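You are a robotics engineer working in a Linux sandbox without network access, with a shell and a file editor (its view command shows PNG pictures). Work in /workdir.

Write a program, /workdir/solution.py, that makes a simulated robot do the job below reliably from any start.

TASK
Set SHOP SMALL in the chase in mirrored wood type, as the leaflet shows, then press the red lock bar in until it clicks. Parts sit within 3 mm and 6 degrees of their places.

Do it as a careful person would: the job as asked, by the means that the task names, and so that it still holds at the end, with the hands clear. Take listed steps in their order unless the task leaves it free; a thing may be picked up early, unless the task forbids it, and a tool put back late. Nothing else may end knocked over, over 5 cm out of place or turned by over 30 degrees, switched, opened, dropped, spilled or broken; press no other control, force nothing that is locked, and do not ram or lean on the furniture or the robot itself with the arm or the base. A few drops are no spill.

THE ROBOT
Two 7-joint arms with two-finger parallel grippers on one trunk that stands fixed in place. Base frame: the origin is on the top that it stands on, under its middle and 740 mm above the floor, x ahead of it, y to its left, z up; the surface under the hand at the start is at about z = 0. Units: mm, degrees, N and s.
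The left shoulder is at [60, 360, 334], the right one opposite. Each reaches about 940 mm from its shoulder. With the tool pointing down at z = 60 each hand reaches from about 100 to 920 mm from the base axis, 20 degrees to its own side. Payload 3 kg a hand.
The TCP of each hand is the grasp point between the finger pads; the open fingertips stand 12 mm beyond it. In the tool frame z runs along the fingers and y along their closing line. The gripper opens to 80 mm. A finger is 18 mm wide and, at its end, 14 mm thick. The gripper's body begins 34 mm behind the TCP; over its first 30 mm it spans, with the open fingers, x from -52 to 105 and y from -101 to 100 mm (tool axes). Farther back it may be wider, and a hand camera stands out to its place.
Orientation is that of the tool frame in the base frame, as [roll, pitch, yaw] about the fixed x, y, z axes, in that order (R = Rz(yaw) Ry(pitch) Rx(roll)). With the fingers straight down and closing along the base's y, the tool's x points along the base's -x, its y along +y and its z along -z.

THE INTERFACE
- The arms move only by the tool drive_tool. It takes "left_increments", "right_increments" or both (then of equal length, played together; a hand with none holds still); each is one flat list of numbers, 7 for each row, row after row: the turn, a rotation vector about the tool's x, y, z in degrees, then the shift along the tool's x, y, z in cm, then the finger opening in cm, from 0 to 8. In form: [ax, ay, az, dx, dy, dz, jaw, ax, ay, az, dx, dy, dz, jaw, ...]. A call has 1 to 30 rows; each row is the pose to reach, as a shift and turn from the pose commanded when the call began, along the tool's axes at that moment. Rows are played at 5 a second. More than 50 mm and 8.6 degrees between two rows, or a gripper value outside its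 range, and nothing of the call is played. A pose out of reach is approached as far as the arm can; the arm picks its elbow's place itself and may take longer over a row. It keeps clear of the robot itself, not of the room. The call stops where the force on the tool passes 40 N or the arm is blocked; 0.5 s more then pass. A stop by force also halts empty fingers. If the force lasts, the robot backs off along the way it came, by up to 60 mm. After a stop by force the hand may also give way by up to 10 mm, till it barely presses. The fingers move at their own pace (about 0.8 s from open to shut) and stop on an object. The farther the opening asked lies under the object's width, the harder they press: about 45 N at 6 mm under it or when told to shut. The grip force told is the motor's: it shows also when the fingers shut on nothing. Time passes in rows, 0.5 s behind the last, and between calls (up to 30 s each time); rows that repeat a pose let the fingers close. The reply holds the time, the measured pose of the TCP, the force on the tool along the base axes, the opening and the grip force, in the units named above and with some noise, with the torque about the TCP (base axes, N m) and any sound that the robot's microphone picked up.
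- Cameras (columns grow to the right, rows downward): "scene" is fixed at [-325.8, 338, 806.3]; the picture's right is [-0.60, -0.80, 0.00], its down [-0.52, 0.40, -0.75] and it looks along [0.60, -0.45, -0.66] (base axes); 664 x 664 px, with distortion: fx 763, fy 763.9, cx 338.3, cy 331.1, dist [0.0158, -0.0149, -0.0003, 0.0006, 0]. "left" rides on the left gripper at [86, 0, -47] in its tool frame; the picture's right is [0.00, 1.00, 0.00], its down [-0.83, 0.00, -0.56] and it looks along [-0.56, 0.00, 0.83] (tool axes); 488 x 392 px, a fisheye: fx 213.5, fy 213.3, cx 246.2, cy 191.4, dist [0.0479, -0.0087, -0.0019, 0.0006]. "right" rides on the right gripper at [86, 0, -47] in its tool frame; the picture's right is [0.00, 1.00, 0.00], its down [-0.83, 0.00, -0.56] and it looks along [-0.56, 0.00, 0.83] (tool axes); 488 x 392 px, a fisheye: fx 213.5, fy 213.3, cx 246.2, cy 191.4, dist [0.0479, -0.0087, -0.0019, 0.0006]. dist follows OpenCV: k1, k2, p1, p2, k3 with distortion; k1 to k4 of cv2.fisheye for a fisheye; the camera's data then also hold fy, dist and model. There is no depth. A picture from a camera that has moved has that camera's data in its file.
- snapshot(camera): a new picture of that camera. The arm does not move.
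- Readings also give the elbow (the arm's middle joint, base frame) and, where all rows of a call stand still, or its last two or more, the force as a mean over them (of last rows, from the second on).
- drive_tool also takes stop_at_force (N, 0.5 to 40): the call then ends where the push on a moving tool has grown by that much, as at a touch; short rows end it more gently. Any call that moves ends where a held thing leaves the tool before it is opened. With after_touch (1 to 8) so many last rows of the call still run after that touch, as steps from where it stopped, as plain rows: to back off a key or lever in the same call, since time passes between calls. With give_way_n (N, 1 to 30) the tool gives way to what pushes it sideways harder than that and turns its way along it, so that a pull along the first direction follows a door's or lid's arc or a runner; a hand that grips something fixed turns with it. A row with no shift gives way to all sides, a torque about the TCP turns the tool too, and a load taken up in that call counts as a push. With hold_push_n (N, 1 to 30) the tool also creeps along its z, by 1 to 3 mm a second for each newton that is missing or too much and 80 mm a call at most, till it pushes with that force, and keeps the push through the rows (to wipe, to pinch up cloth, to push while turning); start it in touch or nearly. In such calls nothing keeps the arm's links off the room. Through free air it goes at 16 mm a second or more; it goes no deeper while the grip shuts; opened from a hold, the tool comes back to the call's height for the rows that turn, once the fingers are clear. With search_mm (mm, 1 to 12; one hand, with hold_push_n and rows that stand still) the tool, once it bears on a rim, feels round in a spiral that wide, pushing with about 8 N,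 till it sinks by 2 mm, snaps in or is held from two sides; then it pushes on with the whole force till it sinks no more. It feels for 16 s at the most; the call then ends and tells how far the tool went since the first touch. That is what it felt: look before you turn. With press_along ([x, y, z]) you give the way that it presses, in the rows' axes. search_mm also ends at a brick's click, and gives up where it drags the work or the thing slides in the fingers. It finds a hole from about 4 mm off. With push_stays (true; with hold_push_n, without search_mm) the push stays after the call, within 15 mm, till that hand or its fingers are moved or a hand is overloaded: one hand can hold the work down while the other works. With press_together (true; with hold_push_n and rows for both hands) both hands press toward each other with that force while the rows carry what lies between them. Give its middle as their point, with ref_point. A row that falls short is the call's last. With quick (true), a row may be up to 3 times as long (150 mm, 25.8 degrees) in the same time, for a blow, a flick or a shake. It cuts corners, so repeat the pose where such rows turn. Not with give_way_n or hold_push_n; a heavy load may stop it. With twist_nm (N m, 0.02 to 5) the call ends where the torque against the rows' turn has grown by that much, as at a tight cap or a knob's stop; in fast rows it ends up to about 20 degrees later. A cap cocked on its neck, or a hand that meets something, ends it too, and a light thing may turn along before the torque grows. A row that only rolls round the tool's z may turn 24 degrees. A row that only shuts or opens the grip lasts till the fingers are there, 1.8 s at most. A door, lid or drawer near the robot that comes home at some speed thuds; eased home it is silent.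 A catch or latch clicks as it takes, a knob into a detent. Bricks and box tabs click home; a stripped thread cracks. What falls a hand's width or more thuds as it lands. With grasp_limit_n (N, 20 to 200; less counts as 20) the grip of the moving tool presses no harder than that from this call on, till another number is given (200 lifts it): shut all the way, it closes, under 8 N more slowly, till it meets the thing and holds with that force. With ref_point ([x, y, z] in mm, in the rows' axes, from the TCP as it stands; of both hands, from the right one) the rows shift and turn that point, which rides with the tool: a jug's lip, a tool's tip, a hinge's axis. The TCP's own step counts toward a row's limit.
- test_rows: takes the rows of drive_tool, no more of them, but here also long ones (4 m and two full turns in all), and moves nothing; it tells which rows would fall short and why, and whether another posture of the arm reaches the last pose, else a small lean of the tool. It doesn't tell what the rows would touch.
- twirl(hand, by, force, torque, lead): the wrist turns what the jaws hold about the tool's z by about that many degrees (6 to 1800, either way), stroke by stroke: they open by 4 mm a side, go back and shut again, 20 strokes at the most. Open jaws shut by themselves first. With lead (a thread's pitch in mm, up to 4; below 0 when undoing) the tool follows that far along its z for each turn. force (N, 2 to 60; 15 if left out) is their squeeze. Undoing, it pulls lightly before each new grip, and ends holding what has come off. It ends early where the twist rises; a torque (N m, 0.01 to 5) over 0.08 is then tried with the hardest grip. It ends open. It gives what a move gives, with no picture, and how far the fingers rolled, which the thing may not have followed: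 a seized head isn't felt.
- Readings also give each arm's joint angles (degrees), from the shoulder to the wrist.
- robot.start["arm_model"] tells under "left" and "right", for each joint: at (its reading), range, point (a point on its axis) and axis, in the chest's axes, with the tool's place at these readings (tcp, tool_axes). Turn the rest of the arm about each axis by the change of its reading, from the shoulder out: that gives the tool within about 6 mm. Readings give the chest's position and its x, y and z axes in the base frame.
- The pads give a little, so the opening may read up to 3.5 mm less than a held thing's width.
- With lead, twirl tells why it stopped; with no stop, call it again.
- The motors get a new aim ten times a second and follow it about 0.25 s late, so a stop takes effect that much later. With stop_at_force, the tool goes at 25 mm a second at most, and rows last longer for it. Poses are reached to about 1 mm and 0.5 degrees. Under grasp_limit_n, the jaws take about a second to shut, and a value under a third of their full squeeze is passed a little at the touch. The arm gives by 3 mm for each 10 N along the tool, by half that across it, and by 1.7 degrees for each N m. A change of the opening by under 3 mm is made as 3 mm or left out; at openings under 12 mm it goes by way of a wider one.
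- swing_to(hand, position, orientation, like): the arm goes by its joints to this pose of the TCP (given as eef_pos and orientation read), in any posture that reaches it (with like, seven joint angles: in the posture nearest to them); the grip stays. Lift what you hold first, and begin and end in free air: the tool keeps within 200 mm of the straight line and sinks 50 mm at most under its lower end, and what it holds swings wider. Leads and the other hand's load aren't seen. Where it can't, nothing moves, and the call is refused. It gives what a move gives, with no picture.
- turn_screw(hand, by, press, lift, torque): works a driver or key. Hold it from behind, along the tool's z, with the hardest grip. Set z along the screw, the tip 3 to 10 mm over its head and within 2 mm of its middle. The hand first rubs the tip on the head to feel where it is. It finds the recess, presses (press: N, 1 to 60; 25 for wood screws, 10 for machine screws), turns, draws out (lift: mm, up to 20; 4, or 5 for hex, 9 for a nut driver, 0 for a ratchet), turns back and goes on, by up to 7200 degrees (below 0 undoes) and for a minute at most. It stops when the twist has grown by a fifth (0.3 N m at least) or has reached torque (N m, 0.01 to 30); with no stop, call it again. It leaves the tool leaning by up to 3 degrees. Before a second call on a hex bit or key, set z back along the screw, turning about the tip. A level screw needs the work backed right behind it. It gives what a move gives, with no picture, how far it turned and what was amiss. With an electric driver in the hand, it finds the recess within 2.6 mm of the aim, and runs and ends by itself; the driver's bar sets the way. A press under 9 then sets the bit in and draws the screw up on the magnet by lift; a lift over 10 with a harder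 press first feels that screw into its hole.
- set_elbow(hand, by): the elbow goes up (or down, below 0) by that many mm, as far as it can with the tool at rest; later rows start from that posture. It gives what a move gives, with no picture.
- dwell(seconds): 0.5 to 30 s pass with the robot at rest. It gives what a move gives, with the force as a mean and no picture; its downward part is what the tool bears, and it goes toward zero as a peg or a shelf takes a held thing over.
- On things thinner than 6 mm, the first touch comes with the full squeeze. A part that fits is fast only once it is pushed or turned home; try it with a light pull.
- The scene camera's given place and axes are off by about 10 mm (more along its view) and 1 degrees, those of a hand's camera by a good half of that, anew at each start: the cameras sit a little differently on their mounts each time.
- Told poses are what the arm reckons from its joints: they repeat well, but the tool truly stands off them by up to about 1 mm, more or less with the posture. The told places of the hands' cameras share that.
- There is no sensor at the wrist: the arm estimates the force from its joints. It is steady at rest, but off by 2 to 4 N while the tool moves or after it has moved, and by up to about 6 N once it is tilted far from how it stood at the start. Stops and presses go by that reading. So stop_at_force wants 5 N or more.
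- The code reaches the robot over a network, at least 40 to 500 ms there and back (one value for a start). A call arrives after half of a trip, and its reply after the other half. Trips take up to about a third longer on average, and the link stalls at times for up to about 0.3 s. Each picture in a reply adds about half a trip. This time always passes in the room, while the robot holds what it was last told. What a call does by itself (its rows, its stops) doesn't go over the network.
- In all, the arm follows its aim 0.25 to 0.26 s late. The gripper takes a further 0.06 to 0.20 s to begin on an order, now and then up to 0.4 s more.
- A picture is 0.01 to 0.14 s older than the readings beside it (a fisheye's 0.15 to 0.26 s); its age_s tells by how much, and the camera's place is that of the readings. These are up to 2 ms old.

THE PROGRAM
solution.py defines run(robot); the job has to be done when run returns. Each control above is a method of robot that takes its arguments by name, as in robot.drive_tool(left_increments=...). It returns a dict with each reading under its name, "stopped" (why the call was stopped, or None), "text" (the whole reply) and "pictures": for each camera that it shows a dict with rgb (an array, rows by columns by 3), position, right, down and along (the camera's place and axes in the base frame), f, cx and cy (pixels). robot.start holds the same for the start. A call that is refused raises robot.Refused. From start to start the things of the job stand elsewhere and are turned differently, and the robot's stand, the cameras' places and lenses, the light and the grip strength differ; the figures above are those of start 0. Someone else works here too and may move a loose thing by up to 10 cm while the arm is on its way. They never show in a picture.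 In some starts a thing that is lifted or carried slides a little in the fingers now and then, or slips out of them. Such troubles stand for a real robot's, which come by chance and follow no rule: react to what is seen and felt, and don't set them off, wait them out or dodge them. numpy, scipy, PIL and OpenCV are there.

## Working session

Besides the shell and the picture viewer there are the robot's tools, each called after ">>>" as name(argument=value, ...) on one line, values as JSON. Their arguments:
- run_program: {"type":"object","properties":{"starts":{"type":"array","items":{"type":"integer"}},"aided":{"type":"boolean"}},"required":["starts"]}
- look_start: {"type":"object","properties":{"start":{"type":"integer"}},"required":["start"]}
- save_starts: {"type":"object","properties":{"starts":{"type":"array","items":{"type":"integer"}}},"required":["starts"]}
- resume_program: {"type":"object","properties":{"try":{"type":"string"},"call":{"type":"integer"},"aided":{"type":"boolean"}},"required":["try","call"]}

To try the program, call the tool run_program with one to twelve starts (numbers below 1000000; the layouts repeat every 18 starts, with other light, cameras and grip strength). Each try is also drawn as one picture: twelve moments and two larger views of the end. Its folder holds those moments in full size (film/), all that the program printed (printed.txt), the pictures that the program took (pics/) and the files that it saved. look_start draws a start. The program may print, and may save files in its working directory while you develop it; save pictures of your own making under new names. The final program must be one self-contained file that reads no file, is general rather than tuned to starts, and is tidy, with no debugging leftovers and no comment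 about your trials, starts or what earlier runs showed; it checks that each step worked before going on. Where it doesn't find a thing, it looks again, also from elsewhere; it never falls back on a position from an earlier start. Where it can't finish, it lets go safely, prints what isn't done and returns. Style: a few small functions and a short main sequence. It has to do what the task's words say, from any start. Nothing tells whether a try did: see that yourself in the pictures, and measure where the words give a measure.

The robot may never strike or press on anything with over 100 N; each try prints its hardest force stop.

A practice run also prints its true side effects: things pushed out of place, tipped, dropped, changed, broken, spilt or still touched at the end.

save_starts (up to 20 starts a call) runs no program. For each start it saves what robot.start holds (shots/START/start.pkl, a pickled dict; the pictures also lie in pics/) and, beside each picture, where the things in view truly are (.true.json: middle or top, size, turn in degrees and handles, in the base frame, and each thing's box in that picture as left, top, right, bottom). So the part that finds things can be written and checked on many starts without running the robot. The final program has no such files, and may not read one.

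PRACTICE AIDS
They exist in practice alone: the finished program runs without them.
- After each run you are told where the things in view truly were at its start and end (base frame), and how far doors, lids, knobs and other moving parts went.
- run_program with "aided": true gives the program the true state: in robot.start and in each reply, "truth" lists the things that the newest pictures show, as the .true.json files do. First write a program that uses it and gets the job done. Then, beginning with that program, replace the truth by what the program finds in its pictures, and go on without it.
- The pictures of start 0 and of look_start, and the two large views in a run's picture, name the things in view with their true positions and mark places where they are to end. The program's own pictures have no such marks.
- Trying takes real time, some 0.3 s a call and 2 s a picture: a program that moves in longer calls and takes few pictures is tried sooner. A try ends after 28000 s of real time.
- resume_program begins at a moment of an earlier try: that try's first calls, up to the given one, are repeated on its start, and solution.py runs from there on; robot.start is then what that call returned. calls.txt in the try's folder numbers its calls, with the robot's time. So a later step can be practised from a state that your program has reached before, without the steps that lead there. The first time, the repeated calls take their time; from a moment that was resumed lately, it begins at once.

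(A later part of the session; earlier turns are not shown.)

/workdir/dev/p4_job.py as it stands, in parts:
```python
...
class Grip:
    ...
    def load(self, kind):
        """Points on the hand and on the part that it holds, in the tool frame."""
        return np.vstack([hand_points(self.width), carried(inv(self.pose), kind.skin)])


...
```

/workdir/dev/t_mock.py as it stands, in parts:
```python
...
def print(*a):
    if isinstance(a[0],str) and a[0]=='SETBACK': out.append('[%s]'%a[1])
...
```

```bash
cd /workdir/dev; cat p5_main.py; cat x_job.py dbg.py mk.sh sum.sh
```

```text
# ------------------------------------------------------------------ handling

def line_up(bench, name, goal, sets):
    """Hover over a part until a fresh picture bears out the plan for it; return the part and the move."""
    move = None
    for looks in range(12):
        part = bench.find(name)
        if looks < 3 or not hovers(move, part):
            move = (sets and plan_setting(bench, part, goal) or plan_laying(bench, part, goal)
                    or plan_laying(bench, part, goal, 20))
        if looks and hovers(move, part):
            return part, move
        if move is None:
            bench.loose.remove(part)
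            bench.search(name, part.middle)
            continue
        try:
            bench.travel(move.arm, move.start)
        except Setback as setback:
            print('NO TRAVEL', setback)  # DEBUG
            bench.failed += [(move.arm, move.grip.tool(part.pose))] * 2
        bench.notice(bench.snap(move.arm, 80))
    raise Setback(f'there is no way to grip the {name}')


def hovers(move, part):
    return move and near(move.arm.tool, raised(move.grip.tool(part.pose)))


def holds(move):
    return -4 < move.arm.width - move.grip.width < (7 if move.grip.twist else 2.5)


def check_hold(part, move):
    if not holds(move):
        raise Setback(f'the {part.name} slipped out')


def take(bench, part, move):
    arm, tool = move.arm, move.grip.tool(part.pose)
    bench.loose.remove(part)
    arm.drive([pose(*30 * unit((0, 0, 1) - tool[2, 1] * tool[:3, 1])) @ tool], move.grip.opening, rest=2)
    if not arm.drive([tool], step=2.5, stop_at_force=8)['stopped']:
        arm.drive(jaw=0, rest=5)
    if not holds(move):
        release(arm, move.grip.opening)
        raise Setback(f"the {part.name} wasn't gripped")
    arm.drive([raised(tool)], step=12)
    check_hold(part, move)


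def in_hand(part, view, held):
    """How a part sits in the hand that took a view, starting from how it should."""
    model = Part(part.name, view.tool @ held).edges(view)
    if part.kind.colour == 'black':
        body = part.kind.body(WOOD)
        model = np.vstack([model[model[:, 9] < 0], body[body[:, 2] < 19]])
    fits = [fit(model, [view], raised(view.tool @ held, -slid), (2.5, 0.7, 2.5, 0.3, 0.5, 1), (8, 5, 3, 2, 2),
                pivot=view.tool) for slid in (0, 5)]
    T, support = fits[int(fits[1][1] > fits[0][1] + 0.08)]
    print('held', part.name, offset(inv(view.tool) @ T @ inv(held)), '%.2f' % support)  # DEBUG
    return inv(view.tool) @ T


def release(arm, width):
    arm.drive(jaw=width, rest=4)
    arm.drive([raised(arm.tool)], step=12)


def lay(bench, part, move, held):
    """Put a held part down on the bench."""
    move.arm.drive([raised(move.goal, -0.5) @ inv(held)], step=2.5, stop_at_force=8)
    check_hold(part, move)
    release(move.arm, move.grip.width + SPARE)
    bench.laid.append(part.name)
    laid = Part(part.name, Part(part.name, move.goal).flat, 400)
    if laid.tumbled:
        bench.search(laid.name, laid.middle)
    else:
        bench.loose.append(laid)


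def locate_chase(bench, view, blinds=()):
    """The chase's pose as the arm that took the view has to reckon with it."""
    blinds = [*blinds, *[b for part in bench.set for b in part.boxes(1.5)]]
    T, support = fit(CHASE_EDGES, [view], bench.chase, (2, 2, 1, 0.3, 0.3, 0.5), blinds=blinds)
    return T if support > 0.5 else bench.chase


def seat(bench, part, move, view, held, slot):
    """Lower a held part into the chase with room to spare, feel it home and let go of it."""
    arm = move.arm
    place = locate_chase(bench, view, placed(arm.tool @ held, part.kind.boxes, 2)) @ slot
    flip = inv(bench.chase @ slot) @ move.goal

    def go(x, y, z, turn=0, step=2.5, **touch):
        reply = arm.drive([place @ pose(x, y, z, rz=turn) @ flip @ inv(held)], step=step, **touch)
        check_hold(part, move)
        if touch: print('   ', np.array([x, y, z]), '->', (inv(place) @ arm.tool @ held)[:3, 3], reply[arm.side + '_contact_force'])  # DEBUG
        return (inv(place) @ arm.tool @ held)[:3, 3]

    def sink(x, y, z, turn=0, short_by=4, ease=0):
        height = go(x, y, z, turn, stop_at_force=8)[2]
        if height > max(z, 0) + short_by:
            go(x - ease, y, height + 1, turn)    # off its neighbour, so as not to lift that too
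            raise Setback(f'the {part.name} met something on its way in')
        return height

    if part.name == 'bar':
        go(0, 0, 26)
        sink(0, 0, -2, short_by=7)
    elif part.name == 'strip':
        go(0, 0, 16, 20, step=6)
        go(0, 0, max(2, sink(0, 0, 2, 20)))
        sink(0, 0, -2)
    else:
        y = -2 if slot[1, 3] > 0 else 0
        z = 13 if slot[0, 3] - part.kind.size[0] / 2 < 6 - HALF_WIDTH else 3    # over the rim for a row's last
        go(-6, y, 28)
        sink(-6, y, z)
        x = go(3, y, z, step=0.7, stop_at_force=6)[0]
        if x < -1.5:
            x = go(3, y, z, step=0.7, stop_at_force=10)[0]
        z = sink(x, y, -2, ease=2)
        if y:
            go(x, 0.7, z + 0.3)
    release(arm, move.grip.width + 4)
    bench.set.append(Part(part.name, bench.chase @ slot @ flip))


def let_go(arm):
    """Put down whatever a hand holds, and lift it clear."""
    with suppress(Setback):
        if arm.jaw == 0 and arm.width > 5:
            arm.drive([raised(arm.tool, 12 - arm.tool[2, 3])], step=2.5, stop_at_force=7)
            arm.drive(jaw=min(80, arm.width + 4), rest=4)
        if arm.tool[2, 3] < 100:
            arm.drive([raised(arm.tool, 100 - arm.tool[2, 3])], step=12)


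def recover(bench, part, move):
    """After a setback: put the part back if it is still held, and see where it lies. Returns the views."""
    arm = move.arm
    bench.failed.append((arm, move.grip.tool(part.pose)))
    with suppress(Setback):
        arm.drive(rest=4)
        if arm.jaw == 0 and arm.width > 5:
            arm.drive([raised(arm.tool)], step=12)
            bench.travel(arm, move.start, move.grip.load(part.kind))
    let_go(arm)
    return bench.search(part.name, arm.tool[:3, 3])[1]


def shift(bench, part, move, slot):
    """Carry a part into its slot or on to the bench; return the views that show the outcome."""
    try:
        take(bench, part, move)
        bench.travel(move.arm, move.end, move.grip.load(part.kind))
        view = bench.snap(move.arm)
        check_hold(part, move)
        held = in_hand(part, view, inv(move.grip.pose))
        if move.sets:
            seat(bench, part, move, view, held, slot)
            return [bench.snap(move.arm, 80)]
        lay(bench, part, move, held)
        return []
    except Setback as setback:
        print('SETBACK', setback, bench.robot.n)  # DEBUG
        return recover(bench, part, move)


# ------------------------------------------------------------------ in the chase

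def astray(bench, part, views, mm=3):
    """Whether most of the views that show a set part's place fail to show it there, within mm and 6 degrees."""
    verdicts = []
    for view in views:
        if norm(view.camera[:3, 3] - part.middle) < 270:
            chase = locate_chase(bench, view)
            meant = Part(part.name, chase @ inv(bench.chase) @ part.pose)
            others = [b for other in bench.set if other is not part for b in other.boxes()] + placed(chase, CHASE_WALLS)
            if len(find_edges(view, meant.edges(view), meant.pose, 2, others)[0]) >= 20:
                seen = refit(meant, view, others, (2, 2, 0.1, 0.3, 0.3, 3))
                enough = 0.3 if part.name == 'strip' else 0.4
                verdicts.append(seen.support > enough and near(seen.pose, meant.pose, mm, 6))
                if not verdicts[-1] or part is bench.set[-1]: print('set', part.name, offset(inv(meant.pose) @ seen.pose)[[0, 1, 5]], '%.2f' % seen.support, verdicts[-1])  # DEBUG
    return 2 * sum(verdicts) < len(verdicts)


def review(bench, views, first):
    """Check the set parts from this number on. One that is well out of place is loose again, as are those after it."""
    for i, part in list(enumerate(bench.set))[first:]:
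        if astray(bench, part, views):
            del bench.set[i]
            found, views = bench.search(part.name, part.middle)
            upright = found and not rest_of(found.pose)
            close = upright and distance(carried(found.pose, part.kind.skin), part.boxes()).max() < 5
            if not close and astray(bench, part, views):
                bench.loose += bench.set[i:]
                del bench.set[i:]
                return
            bench.loose = [other for other in bench.loose if norm(other.middle - part.middle) > 25]
            bench.set.insert(i, part)


def fill(bench, slots):
    """Set parts in their slots, in order, until all are seen there. Strays in the chase are cleared away first."""
    first, opening = len(bench.set), [box((-HALF_WIDTH, -HALF_DEPTH, 0), (HALF_WIDTH, HALF_DEPTH, 99), bench.chase)]
    for _ in range(2 * len(slots) + 16):
        name, slot = slots[len(bench.set) - first]
        strays = [part.name for part in bench.loose if distance(carried(part.pose, part.kind.skin), opening).min() < 0]
        clear = strays in ([], [name])
        part, move = line_up(bench, name if clear else strays[-1], bench.chase @ slot, clear)
        review(bench, shift(bench, part, move, slot), first)
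        if len(bench.set) == first + len(slots):
            return
    raise Setback(f"the {name} won't go in")


def hand_over_chase(bench, spot, opening):
    """Hover with the handier arm over a tool pose in the chase; return the arm, that pose and the chase."""
    options = [(arm, T, *arm.postures((bench.chase @ T)[None], bench.tall(arm), 45))
               for arm in bench.arms for T in (spot, spot @ pose(rz=180))]
    options.sort(key=lambda o: o[3][0] + o[0].parked + abs(o[2] - o[0].joints).max() / 200)
    for arm, T, joints, cost in options:
        if np.isfinite(cost[0]):
            with suppress(Setback):
                bench.travel(arm, joints[0])
                return arm, T, locate_chase(bench, bench.snap(arm, opening))
    raise Setback('no hand can get to the chase')


def push_up(bench, parts, gap, places, opening, tip):
    """Push parts across a gap, away from the lock bar's side, with the fingertips at a height."""
    edge = min(carried(inv(bench.chase) @ part.pose, part.kind.skin)[:, 1].min() for part in parts)
    homes = [pose(*bench.chase[:3, 1] * gap) @ part.pose for part in parts]
    for tolerance in (2.5, 3, 5):
        arm, tool, chase = hand_over_chase(bench, hand_at(0, edge - 9, tip + 12, 90), opening)
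        for x in places:
            above, behind, home, back = (chase @ pose(x, y, z) @ tool
                                         for y, z in ((-4, 25), (-4, 0), (gap + 1.3, 0), (gap - 3, 0)))
            arm.drive([above])
            if not arm.drive([behind], step=2.5, stop_at_force=8)['stopped']:
                reply = arm.drive([home], step=2, rest=1)
                print('  pushed', offset(inv(home) @ arm.tool), reply[arm.side + '_contact_force'])  # DEBUG
                arm.drive([back], step=8)
            arm.drive([raised(arm.tool, 25)], step=8)
        arm.drive([raised(chase @ tool, 45)])
        for part, home in zip(parts, homes):
            part.pose = home
        view = bench.snap(arm, 80)
        if not any(astray(bench, part, [view], tolerance) for part in parts):
            return
    raise Setback(f"the {parts[0].name} and its row won't go home")


def press_bar(bench):
    """Press on the lock bar's handle, a millimetre at a time, until it clicks; return a view of the chase."""
    for _ in range(3):
        arm, tool, chase = hand_over_chase(bench, hand_at(0, BAR_Y, BED + 36 + 12, 90), 0)
        arm.drive([raised(chase @ tool, 10)], step=12)
        for _ in range(25):
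            if arm.drive([raised(arm.tool, -1)], step=0.6)['stopped'] or bench.clicked:
                break
        print('pressed', _, (arm.tool - chase @ tool)[2, 3], bench.robot.last[arm.side + '_contact_force'], bench.clicked)  # DEBUG
        arm.drive([raised(arm.tool, 7)], step=4)    # takes the strain off the arm
        arm.drive([raised(chase @ tool, 60)])
        if bench.clicked:
            return bench.snap(arm, 80)
    raise Setback("the lock bar won't click")


# ------------------------------------------------------------------ the job

FAR_Y, STRIP_Y, NEAR_Y, BAR_Y = 36.6, 10.6, -15.4, -47.0
STRIP_GAP, ROW_GAP = 30, 18.2    # how far short of their places these are let go, as a finger has to fit in behind


def row(names, y):
    """Names and slots, from the chase's right wall leftward."""
    ends = HALF_WIDTH - np.cumsum([0] + [KINDS[name].size[0] for name in names])
    return [(name, pose((right + left) / 2, y, BED)) for name, right, left in zip(names, ends, ends[1:])]


def job(bench):
    bench.survey()
    print(len(bench.loose), '; '.join(show(p) for p in bench.loose))  # DEBUG
    fill(bench, row([*'SHOP', 'block'], FAR_Y) + [('strip', pose(0, STRIP_Y - STRIP_GAP, BED))])
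    push_up(bench, bench.set[-1:], STRIP_GAP, [0], 80, BED + 3)
    fill(bench, row('SMALL', NEAR_Y - ROW_GAP))
    push_up(bench, bench.set[-5:], ROW_GAP, [39, -45, -9], 12, RIM + 1.5)
    fill(bench, [('bar', pose(0, BAR_Y, BED))])
    view = press_bar(bench)
    visible = [part for part in bench.set if part.name != 'strip']    # the rows hide the strip
    amiss = [part.name for part in visible if astray(bench, part, [view])]
    if amiss:
        raise Setback(f"the bar is locked, but not seen in their places are: {', '.join(amiss)}")


def run(robot):
    bench = Bench(robot)
    try:
        job(bench)
    except Exception as trouble:
        print(f"Not done: {trouble}. In the chase: {' '.join(part.name for part in bench.set) or 'nothing'}.")
    for arm in bench.arms:
        let_go(arm)

_search = Bench.search
def search(self, name, place):
    first = len(LOG); known = [(p.name, p.pose) for p in self.loose + self.set]
    part, views = _search(self, name, place)
    true = [(t['centre'], t['yaw'], t['tilt']) for v in LOG[first:first + 1] for t in v['truth'] or [] if (t['name'][-1].upper() == name or t['name'].endswith(' ' + name)) and norm(np.subtract(t['centre'][:2], place[:2])) < 200]
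    print('#%d search' % self.robot.n, name, place, len(views), 'views from', first, part and show(part) + ' rest %d' % rest_of(part.pose), 'true', true)
    SEARCHES.append(dict(name=name, spot=place, views=list(range(first, len(LOG))), known=known))
    return part, views
Bench.search = search
SEARCHES = []
def run(robot):
    robot = Spy(robot)
    bench = Bench(robot)
    try:
        job(bench); say('DONE')
    except Exception as e:
        print(traceback.format_exc()); say('FAILED', repr(e))
    for arm in bench.arms: let_go(arm)
    say('cpu %.0f' % time.process_time(), 'searches', len(SEARCHES))
    pickle.dump(SEARCHES, open('drops.pkl', 'wb'))
    pickle.dump(dict(log=LOG, calls=CALLS, chase=bench.chase, leaflet=bench.leaflet, mounts={a.side: a.mount for a in bench.arms}, start={k: v for k, v in robot.start.items() if k != 'pictures'}), open('log.pkl', 'wb'))
# ---- debugging wrapper
import pickle, time, traceback, builtins
np.set_printoptions(suppress=True, precision=1, linewidth=170)
LOG, CALLS = [], []
_dbg = open('dbg.txt', 'w')
say = builtins.print
def print(*a):
    say(*a, file=_dbg, flush=True)
class Spy:
    def __init__(self, robot):
        self._r = robot; self.start = robot.start; self.Refused = robot.Refused; self.n = 0; self.last = robot.start
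    def __getattr__(self, k):
        f = getattr(self._r, k)
        def g(**kw):
            self.n += 1
            try: r = f(**kw)
            except self.Refused as x:
                self.n -= 1
                print('   #%d REFUSED' % self.n, k, x); raise
            if k == 'snapshot':
                self.truth = r.get('truth'); return r
            self.last = r
            CALLS.append((self.n, k, kw, {a: b for a, b in r.items() if a not in ('text', 'truth', 'pictures')}))
            stopped = r.get('stopped') or ''
            if (stopped and 'as was asked' not in stopped) or r.get('heard'): print('   #%d t=%.0f' % (self.n, r['t']), k, stopped[:90], r.get('heard'))
            return r
        return g
_View = View.__init__
def _vinit(self, picture, arm, blinds):
    _View(self, picture, arm, blinds)
    LOG.append(dict(picture=picture, side=arm.side, tool=arm.tool, width=arm.width, blinds=blinds, mount=arm.mount, n=arm.robot.n, truth=arm.robot.truth))
    self.index = len(LOG) - 1
View.__init__ = _vinit
def show(p): return '%s(%.1f,%.1f,%.1f y%.1f r%.0f s%.2f)' % (p.name, *p.middle, heading(p.pose), p.doubt, p.support)
_take = take
def take(bench, part, move):
    print('#%d take' % bench.robot.n, show(part), move.arm.side, '%.1f' % move.cost, 'lean %.0f' % np.degrees(np.arccos(-(part.pose @ move.grip.pose)[2, 2].clip(-1, 1))), move.grip.twist, move.grip.shift, 'SET' if move.sets else 'LAY %d>%d %s' % (rest_of(part.pose), rest_of(move.goal), move.goal[:3, 3]), 'w%d' % move.grip.width)
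    return _take(bench, part, move)
#!/bin/bash
cd /workdir/dev; cat "$@" > ../solution.py; python -m py_compile ../solution.py && echo built
#!/bin/bash
# notable lines of a batch of tries
cd /workdir/runs; for d in $1_*; do echo "== $d"; grep "search\|SETBACK\|False$\|NO TRAVEL\|LAY [1245]\|LAY [0-5]>[1245]\|Error\|Setback\|passed 40\|blocked" $d/dbg.txt | sed 's/: stopped (.* hand): the held thing left the tool; the commanded pose is now the measured one/ DROP/; s/views from/v/' | cut -c1-170; done
```

```bash
cd /workdir/dev; cat p2_vision.py
```

```text
# ------------------------------------------------------------------ seeing

class View:
    """A hand camera's picture, scaled so that the bench's colour is (1, 1, 1)."""

    def __init__(self, picture, arm, blinds):
        rgb = picture['rgb'].astype(np.float32)
        pixels = rgb[:int(0.7 * len(rgb))].reshape(-1, 3)
        red, green, blue = pixels.T
        wood = (red > 50) & (blue < 0.72 * red) & (green > 0.62 * red) & (green < 0.95 * red)
        self.image = rgb / np.median(pixels[wood] if wood.any() else pixels + 1, axis=0)
        axes = np.column_stack([picture['right'], picture['down'], picture['along']])
        self.told = frame(picture['position'], Rotation.from_matrix(axes))
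        self.lens, self.arm, self.tool = picture, arm, arm.tool
        self.blinds = placed(arm.tool, fingers(arm.width) + PALM[:1], 1.5) + blinds

    @property
    def camera(self):
        return self.told @ self.arm.mount

    def project(self, points, nudge=np.eye(4)):
        camera, lens = self.camera @ nudge, self.lens
        p = (points - camera[:3, 3]) @ camera[:3, :3]
        radius = norm(p[..., :2], axis=-1, keepdims=True) + 1e-9
        angle = np.arctan2(radius, p[..., 2:])
        bent = angle * np.polyval([*lens['dist'][3::-1], 1], np.minimum(angle, 1.3) ** 2)
        return p[..., :2] / radius * bent * (lens['f'], lens['fy']) + (lens['cx'], lens['cy'])

    def shows(self, points, blinds=()):
        size = np.array(self.image.shape[1::-1])
        off_centre = self.project(points) - size / 2
        inside = (abs(off_centre) < size / 2 - 4).all(-1) & (norm(off_centre, axis=-1) < size[0] / 2 - 10)
        inside[inside] = ~hidden(self.camera[:3, 3], points[inside], [*self.blinds, *blinds])
        return inside

    def colours(self, pixels):
        return cv2.remap(self.image, pixels.astype(np.float32), None, cv2.INTER_CUBIC)


def find_edges(view, model, T, span, blinds):
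    """Match the model's silhouette with the picture, searching span pixels to each side.

    Returns the model points in view, the pixels found (NaN where none) and the outward directions.
    """
    points = carried(T, model[:, :3])
    one, other = model[:, 3:6] @ T[:3, :3].T, model[:, 6:9] @ T[:3, :3].T
    to_eye = unit(view.camera[:3, 3] - points)
    facing = np.array([(one * to_eye).sum(1), (other * to_eye).sum(1)])
    use = (facing.max(0) > 0.1) & (facing.min(0) < 0) & view.shows(points, blinds)
    if not use.any():
        return np.zeros((0, 3)), np.zeros((0, 2)), np.zeros((0, 2))
    points, one, other, model = points[use], one[use], other[use], model[use]
    pixels = view.project(points)
    out = unit(view.project(points + np.cross(one, other)) - pixels)[:, ::-1] * (1, -1)
    out *= np.sign(((view.project(points + one + other) - pixels) * out).sum(1))[:, None]
    steps = np.arange(-span - 1, span + 1.1, 0.5)
    profile = (view.colours(pixels[:, None] + out[:, None] * steps[:, None]) * model[:, None, 9:]).sum(2)
    fall, steps = profile[:, :-4] - profile[:, 4:], steps[2:-2]
    best = (fall * (1 - 0.4 * (steps / span) ** 2)).argmax(1).clip(1, len(steps) - 2)
    before, peak, after = (fall[np.arange(len(fall)), best + i] for i in (-1, 0, 1))
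    shift = steps[best] + 0.25 * (before - after) / np.minimum(before - 2 * peak + after, -1e-6)
    shift[(peak < 0.04) | (abs(shift - steps[best]) > 0.75)] = np.nan
    return model[:, :3], pixels + out * shift[:, None], out


def fit(model, views, T, leeway, spans=(5, 3, 2, 2), blinds=(), pivot=None):
    """Refine a pose by its outline; return it and the share of the outline that the pictures bear out.

    leeway tells how far it may plausibly be off along and about the axes of pivot (its own if none).
    """
    pivot = T if pivot is None else pivot
    models = [model(view) if callable(model) else model for view in views]
    prior, change = np.diag(1 / np.square(leeway)), np.zeros(6)

    def posed(x):
        return pivot @ pose(*x) @ inv(pivot) @ T

    def misfit(x):
        return np.concatenate([((view.project(carried(posed(x), points)) - pixels) * out).sum(1)
                               for view, (points, pixels, out) in zip(views, matches)])

    for span in spans:
        matches = [find_edges(view, m, posed(change), span, blinds) for view, m in zip(views, models)]
        error = misfit(change)
        found = np.isfinite(error)
        if found.sum() < 10:
            return T, 0.0
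        slope = np.column_stack([(misfit(change + 0.01 * e) - error)[found] / 0.01 for e in np.eye(6)])
        step = np.zeros(6)
        for _ in range(6):
            weighted = slope.T / (1 + ((error[found] + slope @ step) / (0.2 * span)) ** 2) / (0.4 * span) ** 2
            step = -np.linalg.solve(weighted @ slope + prior, weighted @ error[found] + prior @ change)
        change += step
    return posed(change), np.mean(abs(np.nan_to_num(misfit(change), nan=99)) < 0.4 * spans[-1])


def best_fit(fits):
    return max(fits, key=lambda f: f[1], default=(None, 0))


def ramp(value, low, high):
    return np.clip((value - low) / (high - low), 0, 1)


def shades(view, points):
    """How much a grid of points looks like each of the things, from 0 to 1."""
    red, green, blue = np.moveaxis(view.colours(view.project(points)), -1, 0)
    redness = (red - 1.2 * green + 0.2 * blue) / (abs(red + green) + 0.1)
    reddish = ramp(redness, 0.05, 0.15)
    blur = norm(points - view.camera[:3, 3], axis=-1) / 1500    # hue blurs with range
    neutral = ramp(blue - 0.85 * red + blur, 0.1, 0.18)
    return {'black': np.maximum(ramp(red, 0.65, 0.25) * neutral, ramp(red, 0.25, 0.15)) * (1 - reddish),
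            'brown': ramp(redness, 0.03, 0.1), 'red': reddish, 'bright red': ramp(redness, 0.3, 0.38),
            'white': ramp(np.minimum(blue, 2.5 * red), 1.1, 1.4),
            'bench': (abs(redness) < 0.07) & (abs(blue - green) < 0.25 * green) & (green > 0.4)}


class Plan:
    """A view as it lies on a level plane, seen from above."""

    def __init__(self, view, height, scale, reach, blinds=()):
        self.eye, self.scale = view.camera[:3, 3], scale
        steps = np.arange(-reach, reach, scale)
        x, y = np.meshgrid(self.eye[0] + steps, self.eye[1] + steps)
        self.points = np.dstack([x, y, np.full(x.shape, height)])
        coarse = view.shows(self.eye + (self.points[::3, ::3] - self.eye) / (1 - height / self.eye[2]), blinds)
        self.seen = np.kron(coarse, np.ones((3, 3), bool))[:len(x), :len(x)]
        self.shades = {name: shade * self.seen for name, shade in shades(view, self.points).items()}

    def blobs(self, colour, least, most, on_bench=0.0, level=0.5):
        """The patches of a colour whose area is in a range and that are wholly in view, as masks."""
        count, labels, stats, _ = cv2.connectedComponentsWithStats(np.uint8(self.shades[colour] > level))
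        for i in range(1, count):
            if least < stats[i, cv2.CC_STAT_AREA] * self.scale ** 2 < most:
                mask = cv2.dilate(np.uint8(labels == i), np.ones((5, 5))) > 0
                around = cv2.dilate(np.uint8(mask), np.ones((13, 13))) > mask
                if self.seen[mask].mean() > 0.97 and self.shades['bench'][around].mean() >= on_bench:
                    yield mask

    def match(self, colour, mask, points, turns):
        """Of several poses of a cloud, the one that looks most like a blob: the likeness and its pose there."""
        spots, weights = self.points[mask], self.shades[colour][mask]
        middle = weights @ spots / weights.sum()
        slant = (self.eye - middle)[:2] / (self.eye - middle)[2]
        turned = carried(turns, points)
        flat = turned[..., :2] - (turned[..., 2:] - middle[2]) * slant
        centres = flat.mean(1)
        cells = np.rint((flat - centres[:, None] + (middle - spots[0])[:2]) / self.scale).astype(int)
        own = np.rint((spots - spots[0])[:, :2] / self.scale).astype(int)
        low = min(cells.min(), own.min())
        sheets = np.zeros((len(turns), *[max(cells.max(), own.max()) - low + 1] * 2), bool)
        sheets[np.arange(len(turns))[:, None], cells[..., 0] - low, cells[..., 1] - low] = True
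        likeness = sheets[:, own[:, 0] - low, own[:, 1] - low] @ weights / np.sqrt(sheets.sum((1, 2))) / norm(weights)
        best = likeness.argmax()
        return likeness[best], pose(*(middle[:2] - centres[best])) @ turns[best]


def headings(step, whole=360):
    return np.array([pose(rz=a) for a in np.arange(0, whole, step)])


def fit_chase(view, T):
    """The chase's pose as a view shows it, from a rough guess, and its support."""
    return best_fit(fit(CHASE_EDGES, [view], T @ pose(x, y), (10, 10, 15, 1, 1, 4), (9, 7, 5, 3, 2, 2))
                    for x in (-13, 0, 13) for y in (-13, 0, 13))


def find_chase(views):
    """The chase's rough pose, from the view that shows it best; None if none does."""
    matches = []
    for view in views:
        plan = Plan(view, RIM, 4.0, 520)
        matches += [(*plan.match('black', mask, CHASE_CLOUD, headings(4, 180)), view)
                    for level in (0.5, 0.65, 0.8, 0.9) for mask in plan.blobs('black', 5000, 16000, 0, level)]
    likeliest = sorted(matches, key=lambda m: -m[0])[:6]
    T, support = best_fit(fit_chase(view, T @ pose(rz=turn)) for likeness, T, view in likeliest for turn in (0, 180)
                          if likeness > 0.5)
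    return pose(*T[:2, 3], rz=heading(T)) if support > 0.6 else None


def calibrate(arm, fits, chase):
    """Work out how an arm's camera sits from the chase's poses as its views show them; return the chase's true pose."""
    points = CHASE_EDGES[::15, :3]
    seen = [(view, view.project(carried(T, points))) for view, T, support in fits
            if support > 0.6 and view.shows(carried(T, points)).mean() > 0.7]

    def misfits(x):
        moved, nudge = carried(chase @ pose(x[0], x[1], rz=x[2]), points), inv(arm.mount) @ pose(*x[3:])
        return np.array([(view.project(moved, nudge) - pixels).ravel() for view, pixels in seen])

    while seen:
        x = least_squares(lambda x: np.r_[x[3:] / (6, 6, 12, 0.7, 0.7, 0.7), misfits(x).ravel()],
                          np.zeros(9), loss='soft_l1').x
        errors = misfits(x).std(axis=1)
        if errors.max() < 1.5:
            arm.mount = pose(*x[3:])
            return chase @ pose(x[0], x[1], rz=x[2])
        del seen[errors.argmax()]
    raise Setback(f"the {arm.side} camera can't be checked against the chase")


def lower_edge(view):
    """Where in a view there is most likely a straight edge as long as the leaflet's, white behind it."""
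    plan = Plan(view, 0, 5.0, 700)
    shade = np.float32(2 * plan.shades['white'] - plan.seen)
    x, y = np.meshgrid(*[np.arange(-250, 251, 5.0)] * 2)
    matches = []
    for turn in headings(3):
        along, back = x * turn[0, 0] + y * turn[1, 0], x * turn[0, 1] + y * turn[1, 1]
        sheet = (abs(along) < 210) & (back > 0) & (back < 15)
        around = (abs(along) < 245) & (back > -20) & (back < 15) & ~sheet
        score = cv2.filter2D(shade, -1, sheet / sheet.sum() - around / around.sum())
        score[(plan.points - plan.eye) @ turn[:3, 1] < 0] = 0
        matches.append((score.max(), pose(*plan.points.reshape(-1, 3)[score.argmax()]) @ turn))
    return max(matches, key=lambda m: m[0])[1]


def fit_leaflet(views, T):
    """The leaflet's pose, from a guess, and by how many points the views bear it out."""
    sheet, support = fit(LEAFLET_EDGES, views, T @ SHEET, (10, 10, 0.1, 0.1, 0.1, 3), (12, 8, 6, 5), pivot=T)
    shown = sum(view.shows(carried(sheet, LEAFLET_EDGES[:, :3])).sum() for view in views)
    return sheet @ inv(SHEET), (support - 0.35) * shown


def find_leaflet(views):
    """The leaflet's pose; None if the views don't agree on one."""
    T, points = best_fit(fit_leaflet(views, lower_edge(view)) for view in views)
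    return T if points > 15 else None


@dataclass(eq=False)
class Part:
    name: str
    pose: np.ndarray
    doubt: float = 0      # about from how far it was seen, more if aslant or in part; 0 if seen from all sides
    support: float = 1    # how much of its outline was seen

    @property
    def kind(self):
        return KINDS[self.name]

    @property
    def middle(self):
        return (self.pose @ (0, 0, self.kind.size[2] / 2, 1))[:3]

    @property
    def foot(self):
        return carried(self.pose, self.kind.skin)[:, 2].min()

    @property
    def flat(self):
        """The pose that it has once it lies flat on the bench."""
        rest = RESTS[rest_of(self.pose)]
        return pose(*self.middle[:2], rz=heading(self.pose @ inv(rest))) @ self.kind.resting(rest)

    @property
    def tumbled(self):
        """Whether it is a letter that shows its wood rather than its face."""
        return self.kind.colour == 'black' and rest_of(self.pose) > 0

    @property
    def wood(self):
        """In its own frame, what may hide a tumbled letter's face."""
        return [box(self.kind.skin.min(0), (*self.kind.size[:2] / 2, SHOULDER))] * self.tumbled

    def boxes(self, margin=0):
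        return placed(self.pose, self.kind.boxes, margin)

    def edges(self, view):
        """Its edges, but for those that a view shows behind or against the part itself."""
        kind, eye = self.kind, (inv(self.pose) @ view.camera)[:3, 3]
        if self.tumbled:
            face = kind.edges[~hidden(eye, kind.edges[:, :3], self.wood)]
            return np.vstack([face, top_face(kind.body(PALE), self.pose[2, :3])])
        beside = kind.edges[:, :3] + 1.5 * (kind.edges[:, 3:6] + kind.edges[:, 6:9])
        return kind.edges[~hidden(eye, 2 * beside - eye, kind.boxes if self.name == 'bar' else [])]

    def filling(self, view, blinds):
        """For points of its coloured bulk: how much a view shows that colour there; NaN where it can't."""
        points = carried(self.pose, self.kind.cloud[::len(self.kind.cloud) // 100])
        shown = view.shows(points, [*blinds, *placed(self.pose, self.wood)])
        return np.where(shown, shades(view, points[None])[self.kind.colour][0], np.nan)


def rests(kind):
    """The ways in which a part may lie on the bench, each at all headings."""
    upright = headings(7.5, 180 if kind.either_way else 360)
    return [upright] if kind.colour == 'black' else [upright, headings(7.5) @ kind.resting(pose(rx=90))]


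def refit(part, view, blinds, leeway=(5, 5, 0.1, 0.3, 0.3, 8)):
    """A part as a view shows it, starting from where it is thought to be."""
    pivot = pose(*part.middle, rz=heading(part.pose))
    if part.name == 'bar':
        leeway = np.maximum(leeway, (0, 0, 0, 4, 0, 0))    # it rocks on its side
    T, support = fit(part.edges, [view], part.pose, leeway, blinds=blinds, pivot=pivot)
    T = pose(z=part.foot - Part(part.name, T).foot) @ T
    filling, sight = Part(part.name, T).filling(view, blinds), view.camera[:3, 3] - part.middle
    support *= ramp(np.nansum(filling) / max(1, np.isfinite(filling).sum()), 0.2, 0.45)
    return Part(part.name, T, sight @ sight / sight[2] + 400 * (1 - support) + 1000 * np.isnan(filling).mean(), support)


def find_parts(view, blinds):
    """The loose parts in a view."""
    plan = Plan(view, 20, 1.5, min(520, 1.7 * view.camera[2, 3]), blinds)
    blobs = [('black', mask) for mask in plan.blobs('black', 120, 1300, 0.2)]
    blobs += [('red' if plan.shades['bright red'][mask].mean() > 0.15 else 'brown', mask)
              for mask in plan.blobs('brown', 600, 7000, 0.2)]
    parts = []
    for colour, mask in blobs:
        guesses = [(*plan.match(colour, mask, kind.cloud, turns), name)
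                   for name, kind in KINDS.items() if kind.colour == colour for turns in rests(kind)]
        best = max(likeness for likeness, _, _ in guesses)
        fits = [(likeness, refit(Part(name, T), view, blinds)) for likeness, T, name in guesses
                if likeness > max(0.72, best - 0.07)]
        if fits:
            part = max(fits, key=lambda f: f[0] + 0.3 * f[1].support + 0.03 * f[1].pose[2, 2])[1]
            if part.support > 0.45:
                parts.append(part)
    return parts


GRID = np.arange(-128, 128) * 1.5    # round the place where a lost part is looked for


def guesses_at(name, views, place, taken):
    """Poses near a place, in any rest and on top of anything, in which a part's top face fits the views' edges."""
    kind, (x, y) = KINDS[name], np.meshgrid(place[0] + GRID, place[1] + GRID)

    @cache
    def slopes(colour, height):
        total = 0
        for view in views:
            shade = view.colours(view.project(np.dstack([x, y, np.full(x.shape, height)]))) @ colour
            down_y, down_x = np.gradient(-cv2.GaussianBlur(shade, (0, 0), 1.0))
            total += (down_x + 1j * down_y) / (np.hypot(down_x, down_y) + 0.02)
        return fft2(np.complex64(total))

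    for rest in map(kind.resting, RESTS[:5 if kind.colour == 'brown' else 6]):
        face = top_face(kind.body(PALE) if Part(name, rest).tumbled else kind.edges, rest[2, :3])
        level = np.median(carried(rest, face[:, :3])[:, 2])
        face = face[abs(carried(rest, face[:, :3])[:, 2] - level) < 6]
        heights = 3 * (round(level / 3) + np.arange(11))
        turns, best, which = headings(7.5) @ rest, np.zeros(x.shape), np.zeros((*x.shape, 2), int)
        for i, turn in enumerate(turns):
            column, row = np.rint(carried(turn, face[:, :3])[:, :2].T / 1.5).astype(int)
            kernel = np.zeros(x.shape, np.complex64)
            kernel[row, column] = unit(face[:, 3:6] + face[:, 6:9]) @ turn[:3, :3].T @ (1, 1j, 0)
            kernel = fft2(kernel).conj()
            for height in heights:
                score = ifft2(slopes(tuple(face[0, 9:]), height) * kernel).real
                which[score > best], best = (i, height), np.maximum(best, score)
        found = 0
        while found < kind.size.max() / 14 and best.any():
            at = np.unravel_index(best.argmax(), best.shape)
            (i, height), best[np.hypot(x - x[at], y - y[at]) < 15] = which[at], 0
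            guess = Part(name, pose(x[at], y[at], height - level) @ turns[i])
            if distance(guess.middle[None], taken) > 3:
                found += 1
                yield guess
                yield Part(name, pose(*guess.middle, rz=180) @ pose(*-guess.middle) @ guess.pose)


def settle(part, views, blinds):
    """A part as several views show it, at any height and tilt, and by how many points they bear it out."""
    T, support = fit(part.edges, views, part.pose, (4, 4, 4, 12, 12, 8), (6, 4, 3, 2, 2), blinds, pose(*part.middle))
    part = Part(part.name, T, 0, support)
    edge = [(support - 0.5) * len(find_edges(view, part.edges(view), T, 2, blinds)[0]) for view in views]
    filling = np.nansum([part.filling(view, blinds) - (0.25 if part.tumbled else 0.6) for view in views])
    wood = np.mean([shades(view, carried(T, part.kind.skin * 0.6)[None])['bench'] for view in views])
    plausible = support > 0.6 and sum(edge) - max(edge) > 15 and (part.kind.colour != 'black' or wood > 0.25)
    return part, plausible * (sum(edge) + filling + 8 * min(0, part.foot + 1))


def find_lost(name, views, place, known, blinds):
    """A part that lies near a place in any way, beside the known parts; None if the views bear out none."""
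    taken = [b for part in known for b in part.boxes()]
    fits = [settle(guess, views, blinds + taken) for guess in guesses_at(name, views, place, taken)]
    part, points = best_fit((part, points - 0.1 * norm(part.middle[:2] - place[:2])) for part, points in fits
                            if distance(part.middle[None], taken) > 3)
    return part if points > 35 else None
```

```bash
cd /workdir/runs; ls 038_start83/pics | tail -12; head -c 1500 038_start83/pics/$(ls 038_start83/pics | grep json | tail -1); echo; awk '{printf "%s:%s:%s ", $1,$2,substr($4,1,2)}' 038_start83/calls.txt | tail -c 3500; echo; echo; awk '{printf "%s:%s:%s ", $1,$2,substr($4,1,2)}' 038_start87/calls.txt | tail -c 2800; ls 038_start87/pics | grep png | tail -45 | tr '\n' ' '
```

```text
825_left.json
825_left.png
829_left.json
829_left.png
833_left.json
833_left.png
845_right.json
845_right.png
849_right.json
849_right.png
852_right.json
852_right.png
{"position": [0.1, 107.7, 116.7], "right": [-0.9823, 0.1876, -0.0017], "down": [0.1667, 0.8771, 0.4504], "along": [0.086, 0.442, -0.8929], "f": 213.5, "cx": 246.2, "cy": 191.4, "fy": 213.3, "dist": [0.0479, -0.0087, -0.0019, 0.0006], "model": "fisheye", "age_s": 0.203}
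534:1276.0:dr 535:1276.4:sn 536:1279.8:sw 537:1281.1:dr 538:1281.5:sn 539:1285.8:sw 540:1289.9:sw 541:1291.2:dr 542:1291.5:sn 543:1294.5:sw 544:1295.8:dr 545:1296.3:sn 546:1303.3:sw 547:1306.0:sw 548:1307.3:dr 549:1307.7:sn 550:1311.4:sw 551:1314.5:sw 552:1315.9:dr 553:1316.2:sn 554:1319.5:sw 555:1322.3:sw 556:1323.5:dr 557:1323.9:sn 558:1327.5:sw 559:1330.8:sw 560:1332.2:dr 561:1332.6:sn 562:1336.7:sw 563:1338.4:sw 564:1339.7:dr 565:1340.0:sn 566:1342.5:sw 567:1344.7:sw 568:1346.0:dr 569:1346.5:sn 570:1349.2:sw 571:1351.2:sw 572:1353.4:sw 573:1354.7:dr 574:1355.0:sn 575:1358.7:sw 576:1362.0:sw 577:1363.2:dr 578:1363.6:sn 579:1395.8:sw 580:1397.7:sw 581:1399.0:dr 582:1399.4:sn 583:1402.5:sw 584:1403.7:dr 585:1404.2:sn 586:1407.8:sw 587:1409.1:dr 588:1409.4:sn 589:1412.0:sw 590:1413.3:dr 591:1413.7:sn 592:1417.4:sw 593:1418.7:dr 594:1419.1:sn 595:1426.9:sw 596:1429.1:sw 597:1431.2:sw 598:1432.5:dr 599:1432.8:sn 600:1459.9:sw 601:1462.0:sw 602:1463.3:dr 603:1463.6:sn 604:1466.1:sw 605:1467.4:dr 606:1467.8:sn 607:1471.3:sw 608:1472.5:dr 609:1472.9:sn 610:1477.2:sw 611:1481.2:sw 612:1482.5:dr 613:1482.9:sn 614:1485.9:sw 615:1487.2:dr 616:1487.6:sn 617:1495.0:sw 618:1497.8:sw 619:1499.1:dr 620:1499.5:sn 621:1503.2:sw 622:1506.4:sw 623:1507.7:dr 624:1508.1:sn 625:1536.4:sw 626:1539.3:sw 627:1540.5:dr 628:1541.0:sn 629:1543.3:sw 630:1544.6:dr 631:1545.0:sn 632:1548.4:sw 633:1549.7:dr 634:1550.0:sn 635:1554.3:sw 636:1558.3:sw 637:1559.7:dr 638:1560.0:sn 639:1562.3:sw 640:1564.1:sw 641:1565.4:dr 642:1565.8:sn 643:1574.2:sw 644:1577.0:sw 645:1578.3:dr 646:1578.6:sn 647:1605.5:sw 648:1608.4:sw 649:1610.4:dr 650:1610.8:sn 651:1613.3:sw 652:1614.7:dr 653:1615.1:sn 654:1618.5:sw 655:1619.8:dr 656:1620.2:sn 657:1624.6:sw 658:1628.6:sw 659:1629.9:dr 660:1630.3:sn 661:1633.3:sw 662:1634.5:dr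 663:1634.9:sn 664:1642.9:sw 665:1645.6:sw 666:1646.8:dr 667:1647.3:sn 668:1651.0:sw 669:1654.2:sw 670:1655.6:dr 671:1655.9:sn 672:1659.3:sw 673:1662.0:sw 674:1663.3:dr 675:1663.7:sn 676:1667.3:sw 677:1670.5:sw 678:1671.8:dr 679:1672.2:sn 680:1676.3:sw 681:1678.0:sw 682:1679.3:dr 683:1679.7:sn 684:1682.3:sw 685:1684.2:sw 686:1685.5:dr 687:1685.9:sn 688:1688.7:sw 689:1690.7:sw 690:1692.7:sw 691:1694.1:dr 692:1694.5:sn 693:1698.2:sw 694:1701.5:sw 695:1702.8:dr 696:1703.1:sn 697:1737.0:sw 698:1740.8:sw 699:1742.0:dr 700:1742.4:sn 701:1746.3:sw 702:1747.6:dr 703:1747.9:sn 704:1751.6:sw 705:1753.0:dr 706:1753.3:sn 707:1756.0:sw 708:1757.3:dr 709:1757.6:sn 710:1761.4:sw 711:1762.7:dr 712:1763.1:sn 713:1770.9:sw 714:1773.0:sw 715:1775.3:sw 716:1776.5:dr 717:1776.9:sn 718:1780.6:sw 719:1783.8:sw 720:1785.0:dr 721:1785.4:sn 722:1811.6:sw 723:1814.1:sw 724:1815.4:dr 725:1815.8:sn 726:1835.8:sw 727:1837.8:dr 728:1838.2:sn 729:1840.4:sw 730:1841.8:dr 731:1842.1:sn 732:1845.7:sw 733:1847.0:dr 734:1847.4:sn 735:1849.6:sw 736:1851.5:sw 737:1852.8:dr 738:1853.2:sn 739:1857.5:sw 740:1861.5:sw 741:1862.8:dr 742:1863.1:sn 743:1870.9:sw 744:1873.8:sw 745:1875.0:dr 746:1875.4:sn 747:1879.2:sw 748:1882.5:sw 749:1883.8:dr 750:1884.2:sn 751:1887.6:sw 752:1890.4:sw 753:1891.7:dr 754:1892.1:sn 755:1895.8:sw 756:1899.0:sw 757:1900.3:dr 758:1900.7:sn 759:1904.9:sw 760:1906.5:sw 761:1907.8:dr 762:1908.2:sn 763:1910.8:sw 764:1912.8:sw 765:1914.1:dr 766:1914.5:sn 767:1927.6:sw 768:1929.7:sw 769:1931.8:sw 770:1934.1:sw 771:1937.6:sw 772:1939.7:sw 773:1942.6:sw 774:1945.1:dr 775:1946.4:dr 776:1946.8:sn 777:1959.9:dr 778:1961.2:dr 779:1961.6:sn 780:1982.3:sw 781:1983.6:dr 782:1984.0:sn 783:1986.0:dr 

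5:dr 226:420.0:dr 227:422.4:sw 228:423.9:dr 229:425.0:dr 230:427.6:sw 231:429.9:sw 232:432.5:dr 233:432.7:sn 234:436.3:sw 235:437.4:dr 236:437.7:sn 237:441.8:sw 238:443.6:sw 239:444.8:dr 240:445.0:sn 241:448.5:sw 242:449.7:dr 243:449.9:sn 244:461.5:sw 245:462.6:dr 246:462.8:sn 247:464.9:sw 248:467.4:sw 249:468.6:dr 250:468.8:sn 251:471.2:sw 252:472.3:dr 253:472.6:sn 254:474.9:sw 255:476.6:sw 256:477.8:dr 257:478.0:sn 258:490.4:sw 259:492.5:sw 260:494.7:sw 261:496.2:sw 262:497.3:dr 263:497.5:sn 264:499.6:sw 265:502.1:sw 266:503.3:dr 267:503.5:sn 268:505.9:sw 269:507.0:dr 270:507.2:sn 271:509.5:sw 272:511.3:sw 273:512.4:dr 274:512.7:sn 275:525.3:sw 276:527.6:sw 277:529.6:sw 278:531.7:sw 279:532.8:dr 280:533.0:sn 281:535.9:sw 282:538.4:sw 283:539.5:dr 284:539.8:sn 285:542.2:sw 286:543.3:dr 287:543.5:sn 288:545.8:sw 289:547.6:sw 290:548.7:dr 291:549.0:sn 292:561.1:sw 293:563.3:sw 294:566.1:sw 295:567.2:dr 296:567.4:sn 297:569.5:sw 298:572.0:sw 299:573.2:dr 300:573.4:sn 301:575.8:sw 302:576.9:dr 303:577.2:sn 304:579.5:sw 305:581.2:sw 306:582.4:dr 307:582.6:sn 308:594.7:sw 309:596.8:sw 310:598.9:sw 311:600.9:sw 312:602.1:dr 313:602.3:sn 314:605.1:sw 315:607.7:sw 316:608.8:dr 317:609.1:sn 318:611.5:sw 319:612.6:dr 320:612.8:sn 321:615.2:sw 322:617.0:sw 323:618.1:dr 324:618.3:sn 325:630.8:sw 326:633.2:sw 327:636.0:sw 328:637.1:dr 329:637.3:sn 330:639.5:sw 331:642.0:sw 332:643.1:dr 333:643.4:sn 334:645.8:sw 335:647.0:dr 336:647.2:sn 337:649.5:sw 338:651.3:sw 339:652.4:dr 340:652.6:sn 341:667.1:sw 342:669.3:sw 343:672.0:sw 344:673.2:dr 345:673.4:sn 346:675.5:sw 347:678.1:sw 348:679.2:dr 349:679.5:sn 350:681.9:sw 351:683.0:dr 352:683.3:sn 353:685.6:sw 354:687.4:sw 355:688.5:dr 356:688.7:sn 357:702.7:sw 358:704.8:sw 359:706.9:sw 360:708.3:sw 361:709.4:dr 362:709.7:sn 363:711.9:sw 364:714.5:sw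 365:715.6:dr 366:715.9:sn 367:718.2:sw 368:719.4:dr 369:719.6:sn 370:722.0:sw 371:723.7:sw 372:724.9:dr 373:725.1:sn 374:739.2:sw 375:741.4:sw 376:744.2:sw 377:745.3:dr 378:745.5:sn 379:747.7:sw 380:750.2:sw 381:751.4:dr 382:751.6:sn 383:754.0:sw 384:755.2:dr 385:755.4:sn 386:757.9:sw 387:759.6:sw 388:760.8:dr 389:761.0:sn 390:774.7:sw 391:776.8:sw 392:778.8:sw 393:780.3:sw 394:781.4:dr 395:781.6:sn 396:783.7:sw 397:786.3:sw 398:787.4:dr 399:787.6:sn 400:790.0:sw 401:791.2:dr 402:791.4:sn 403:793.7:sw 404:795.5:sw 405:796.6:dr 406:796.9:sn 407:811.2:sw 408:813.3:sw 409:815.4:sw 410:816.7:sw 411:817.8:dr 412:818.0:sn 413:820.2:sw 414:822.7:sw 415:823.9:dr 416:824.1:sn 417:826.5:sw 418:827.6:dr 419:827.9:sn 420:830.2:sw 421:832.0:sw 422:833.1:dr 423:833.3:sn 424:847.0:sw 425:849.1:sw 426:851.2:sw 427:853.2:sw 428:854.4:dr 429:854.6:sn 430:856.7:sw 431:859.4:sw 432:860.5:dr 433:860.8:sn 434:863.2:sw 435:864.3:dr 436:864.5:sn 437:867.6:sw 438:869.5:sw 439:870.7:dr 440:870.9:sn 299_right.png 306_right.png 310_right.png 313_right.png 317_right.png 324_right.png 328_right.png 331_right.png 335_right.png 341_right.png 345_right.png 348_right.png 352_right.png 359_right.png 363_right.png 366_right.png 370_right.png 376_right.png 380_right.png 383_right.png 387_right.png 393_right.png 397_right.png 400_right.png 404_right.png 411_right.png 415_right.png 418_right.png 422_right.png 428_right.png 432_right.png 435_right.png 439_right.png 446_right.png 450_right.png 453_right.png 457_right.png 463_right.png 468_right.png 471_right.png 475_right.png 481_right.png 485_right.png 488_right.png 493_right.png 
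```

```bash
cd /workdir/runs; cat > /workdir/dev/t_cams.py <<'E'
import sys, json, glob, os, numpy as np
d=sys.argv[1]; a,b=int(sys.argv[2]),int(sys.argv[3])
for f in sorted(glob.glob(d+'/pics/*.json')):
    n=os.path.basename(f)[:-5]
    if not a<=int(n[:3])<=b: continue
    j=json.load(open(f)); p=np.array(j['position']); al=np.array(j['along'])
    hit=p-al*p[2]/al[2]
    print(n, p.round().astype(int), '->', hit[:2].round().astype(int), end=' | ')
E
python /workdir/dev/t_cams.py 038_start83 500 900; echo; echo;  python /workdir/dev/t_cams.py 038_start87 200 330
```

```text
503_left [ 299 -234  115] -> [ 244 -178] | 506_left [ 195 -133   85] -> [118 -73] | 515_left [ 422 -256   85] -> [ 352 -326] | 521_left [ 414 -264  111] -> [ 360 -317] | 533_left [ 218 -288  167] -> [ 332 -289] | 538_left [ 305 -374  167] -> [ 304 -261] | 542_left [ 390 -288  167] -> [ 275 -287] | 545_left [ 303 -202  167] -> [ 303 -316] | 548_left [ 384 -329  106] -> [ 320 -297] | 556_left [ 439 -326  106] -> [ 368 -325] | 562_left [ 353 -239  111] -> [ 353 -314] | 571_left [159 -95 111] -> [ 212 -148] | 579_left [160 -95 117] -> [ 216 -150] | 589_left [327 656 111] -> [392 694] | 592_left [540 733 111] -> [595 682] | 595_left [517 674 167] -> [630 674] | 598_left [603 589 168] -> [604 702] | 602_left [689 676 167] -> [575 676] | 605_left [602 761 167] -> [602 647] | 610_left [334 249 357] -> [576 250] | 614_left [486 221 357] -> [245 221] | 618_left [364 480 247] -> [531 480] | 622_left [466 480 247] -> [298 482] | 626_left [386  61 267] -> [204  61] | 630_left [246 161 338] -> [ 18 161] | 635_left [639 416 368] -> [638 167] | 639_left [640 244 367] -> [641 494] | 644_left [768 596  84] -> [817 681] | 647_left [671 680 217] -> [818 681] | 650_left [817 535 218] -> [817 683] | 653_left [714 578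 217] -> [818 682] | 656_left [712 784 218] -> [817 680] | 661_left [334 249 358] -> [575 250] | 665_left [538 730 110] -> [596 683] | 668_left [518 675 167] -> [633 675] | 672_left [605 590 168] -> [605 704] | 676_left [691 677 167] -> [577 677] | 679_left [605 762 167] -> [604 648] | 683_left [334 249 357] -> [577 249] | 687_left [486 221 357] -> [243 220] | 691_left [350 642 111] -> [409 688] | 694_left [331 694 167] -> [445 695] | 698_left [418 609 167] -> [418 722] | 702_left [503 695 167] -> [389 696] | 706_left [416 781 167] -> [416 667] | 710_left [334 249 357] -> [578 251] | 714_left [539 734 111] -> [596 684] | 717_left [519 677 168] -> [632 677] | 720_left [605 591 167] -> [605 704] | 724_left [690 678 167] -> [577 678] | 728_left [604 763 167] -> [604 649] | 732_left [333 249 357] -> [577 249] | 736_left [486 221 357] -> [243 220] | 740_left [364 479 247] -> [531 479] | 744_left [466 481 247] -> [297 480] | 748_left [386  60 267] -> [204  60] | 752_left [246 161 337] -> [ 17 162] | 757_left [640 416 367] -> [638 165] | 761_left [641 244 367] -> [642 493] | 766_left [848 738 126] -> [832 697] | 769_left [677 674 218] -> [826 673] | 772_left [823 528 217] -> [824 676] | 775_left [719 571 217] -> [824 674] | 778_left [719 777 217] -> [823 672] | 783_left [334 249 358] -> [575 251] | 787_left [486 221 357] -> [244 221] | 791_left [466 560 111] -> [535 527] | 795_left [326 659 111] -> [391 696] | 798_left [313 701 167] -> [427 702] | 801_left [400 616 168] -> [400 730] | 805_left [486 703 167] -> [372 703] | 809_left [399 788 167] -> [399 674] | 813_left [334 250 357] -> [577 249] | 817_left [486 221 357] -> [243 221] | 821_left [364 480 248] -> [532 479] | 825_left [466 481 247] -> [297 481] | 829_left [386  61 267] -> [204  61] | 833_left [246 161 337] -> [ 18 161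] | 845_right [  9  93 169] -> [ 44 170] | 849_right [ -4 100 153] -> [ 32 167] | 852_right [  0 108 117] -> [ 11 165] | 

203_right [ 366 -187  111] -> [ 366 -112] | 213_right [ 366 -187  117] -> [ 365 -107] | 216_right [ 290 -373  107] -> [ 360 -387] | 223_right [ 309 -235  106] -> [ 310 -163] | 232_right [ 309 -235  113] -> [ 310 -158] | 241_left [ 383 -150  114] -> [ 306 -149] | 250_left [ 381 -150  114] -> [ 305 -149] | 261_right [135 138  62] -> [ 66 246] | 273_right [132  51 217] -> [132 199] | 276_right [358 196 318] -> [142 196] | 280_right [ 28  95 217] -> [133 199] | 284_right [234  93 217] -> [130 198] | 287_right [130  57 318] -> [130 274] | 291_right [357 282 318] -> [142 282] | 295_right [290 122 318] -> [137 274] | 299_right [291 442 318] -> [139 291] | 306_right [130  57 318] -> [129 274] | 310_right [357 283 318] -> [140 283] | 313_right [290 123 317] -> [137 277] | 317_right [291 443 318] -> [140 292] | 324_right [130  57 318] -> [130 274] | 328_right [356 283 318] -> [141 284] | 
```

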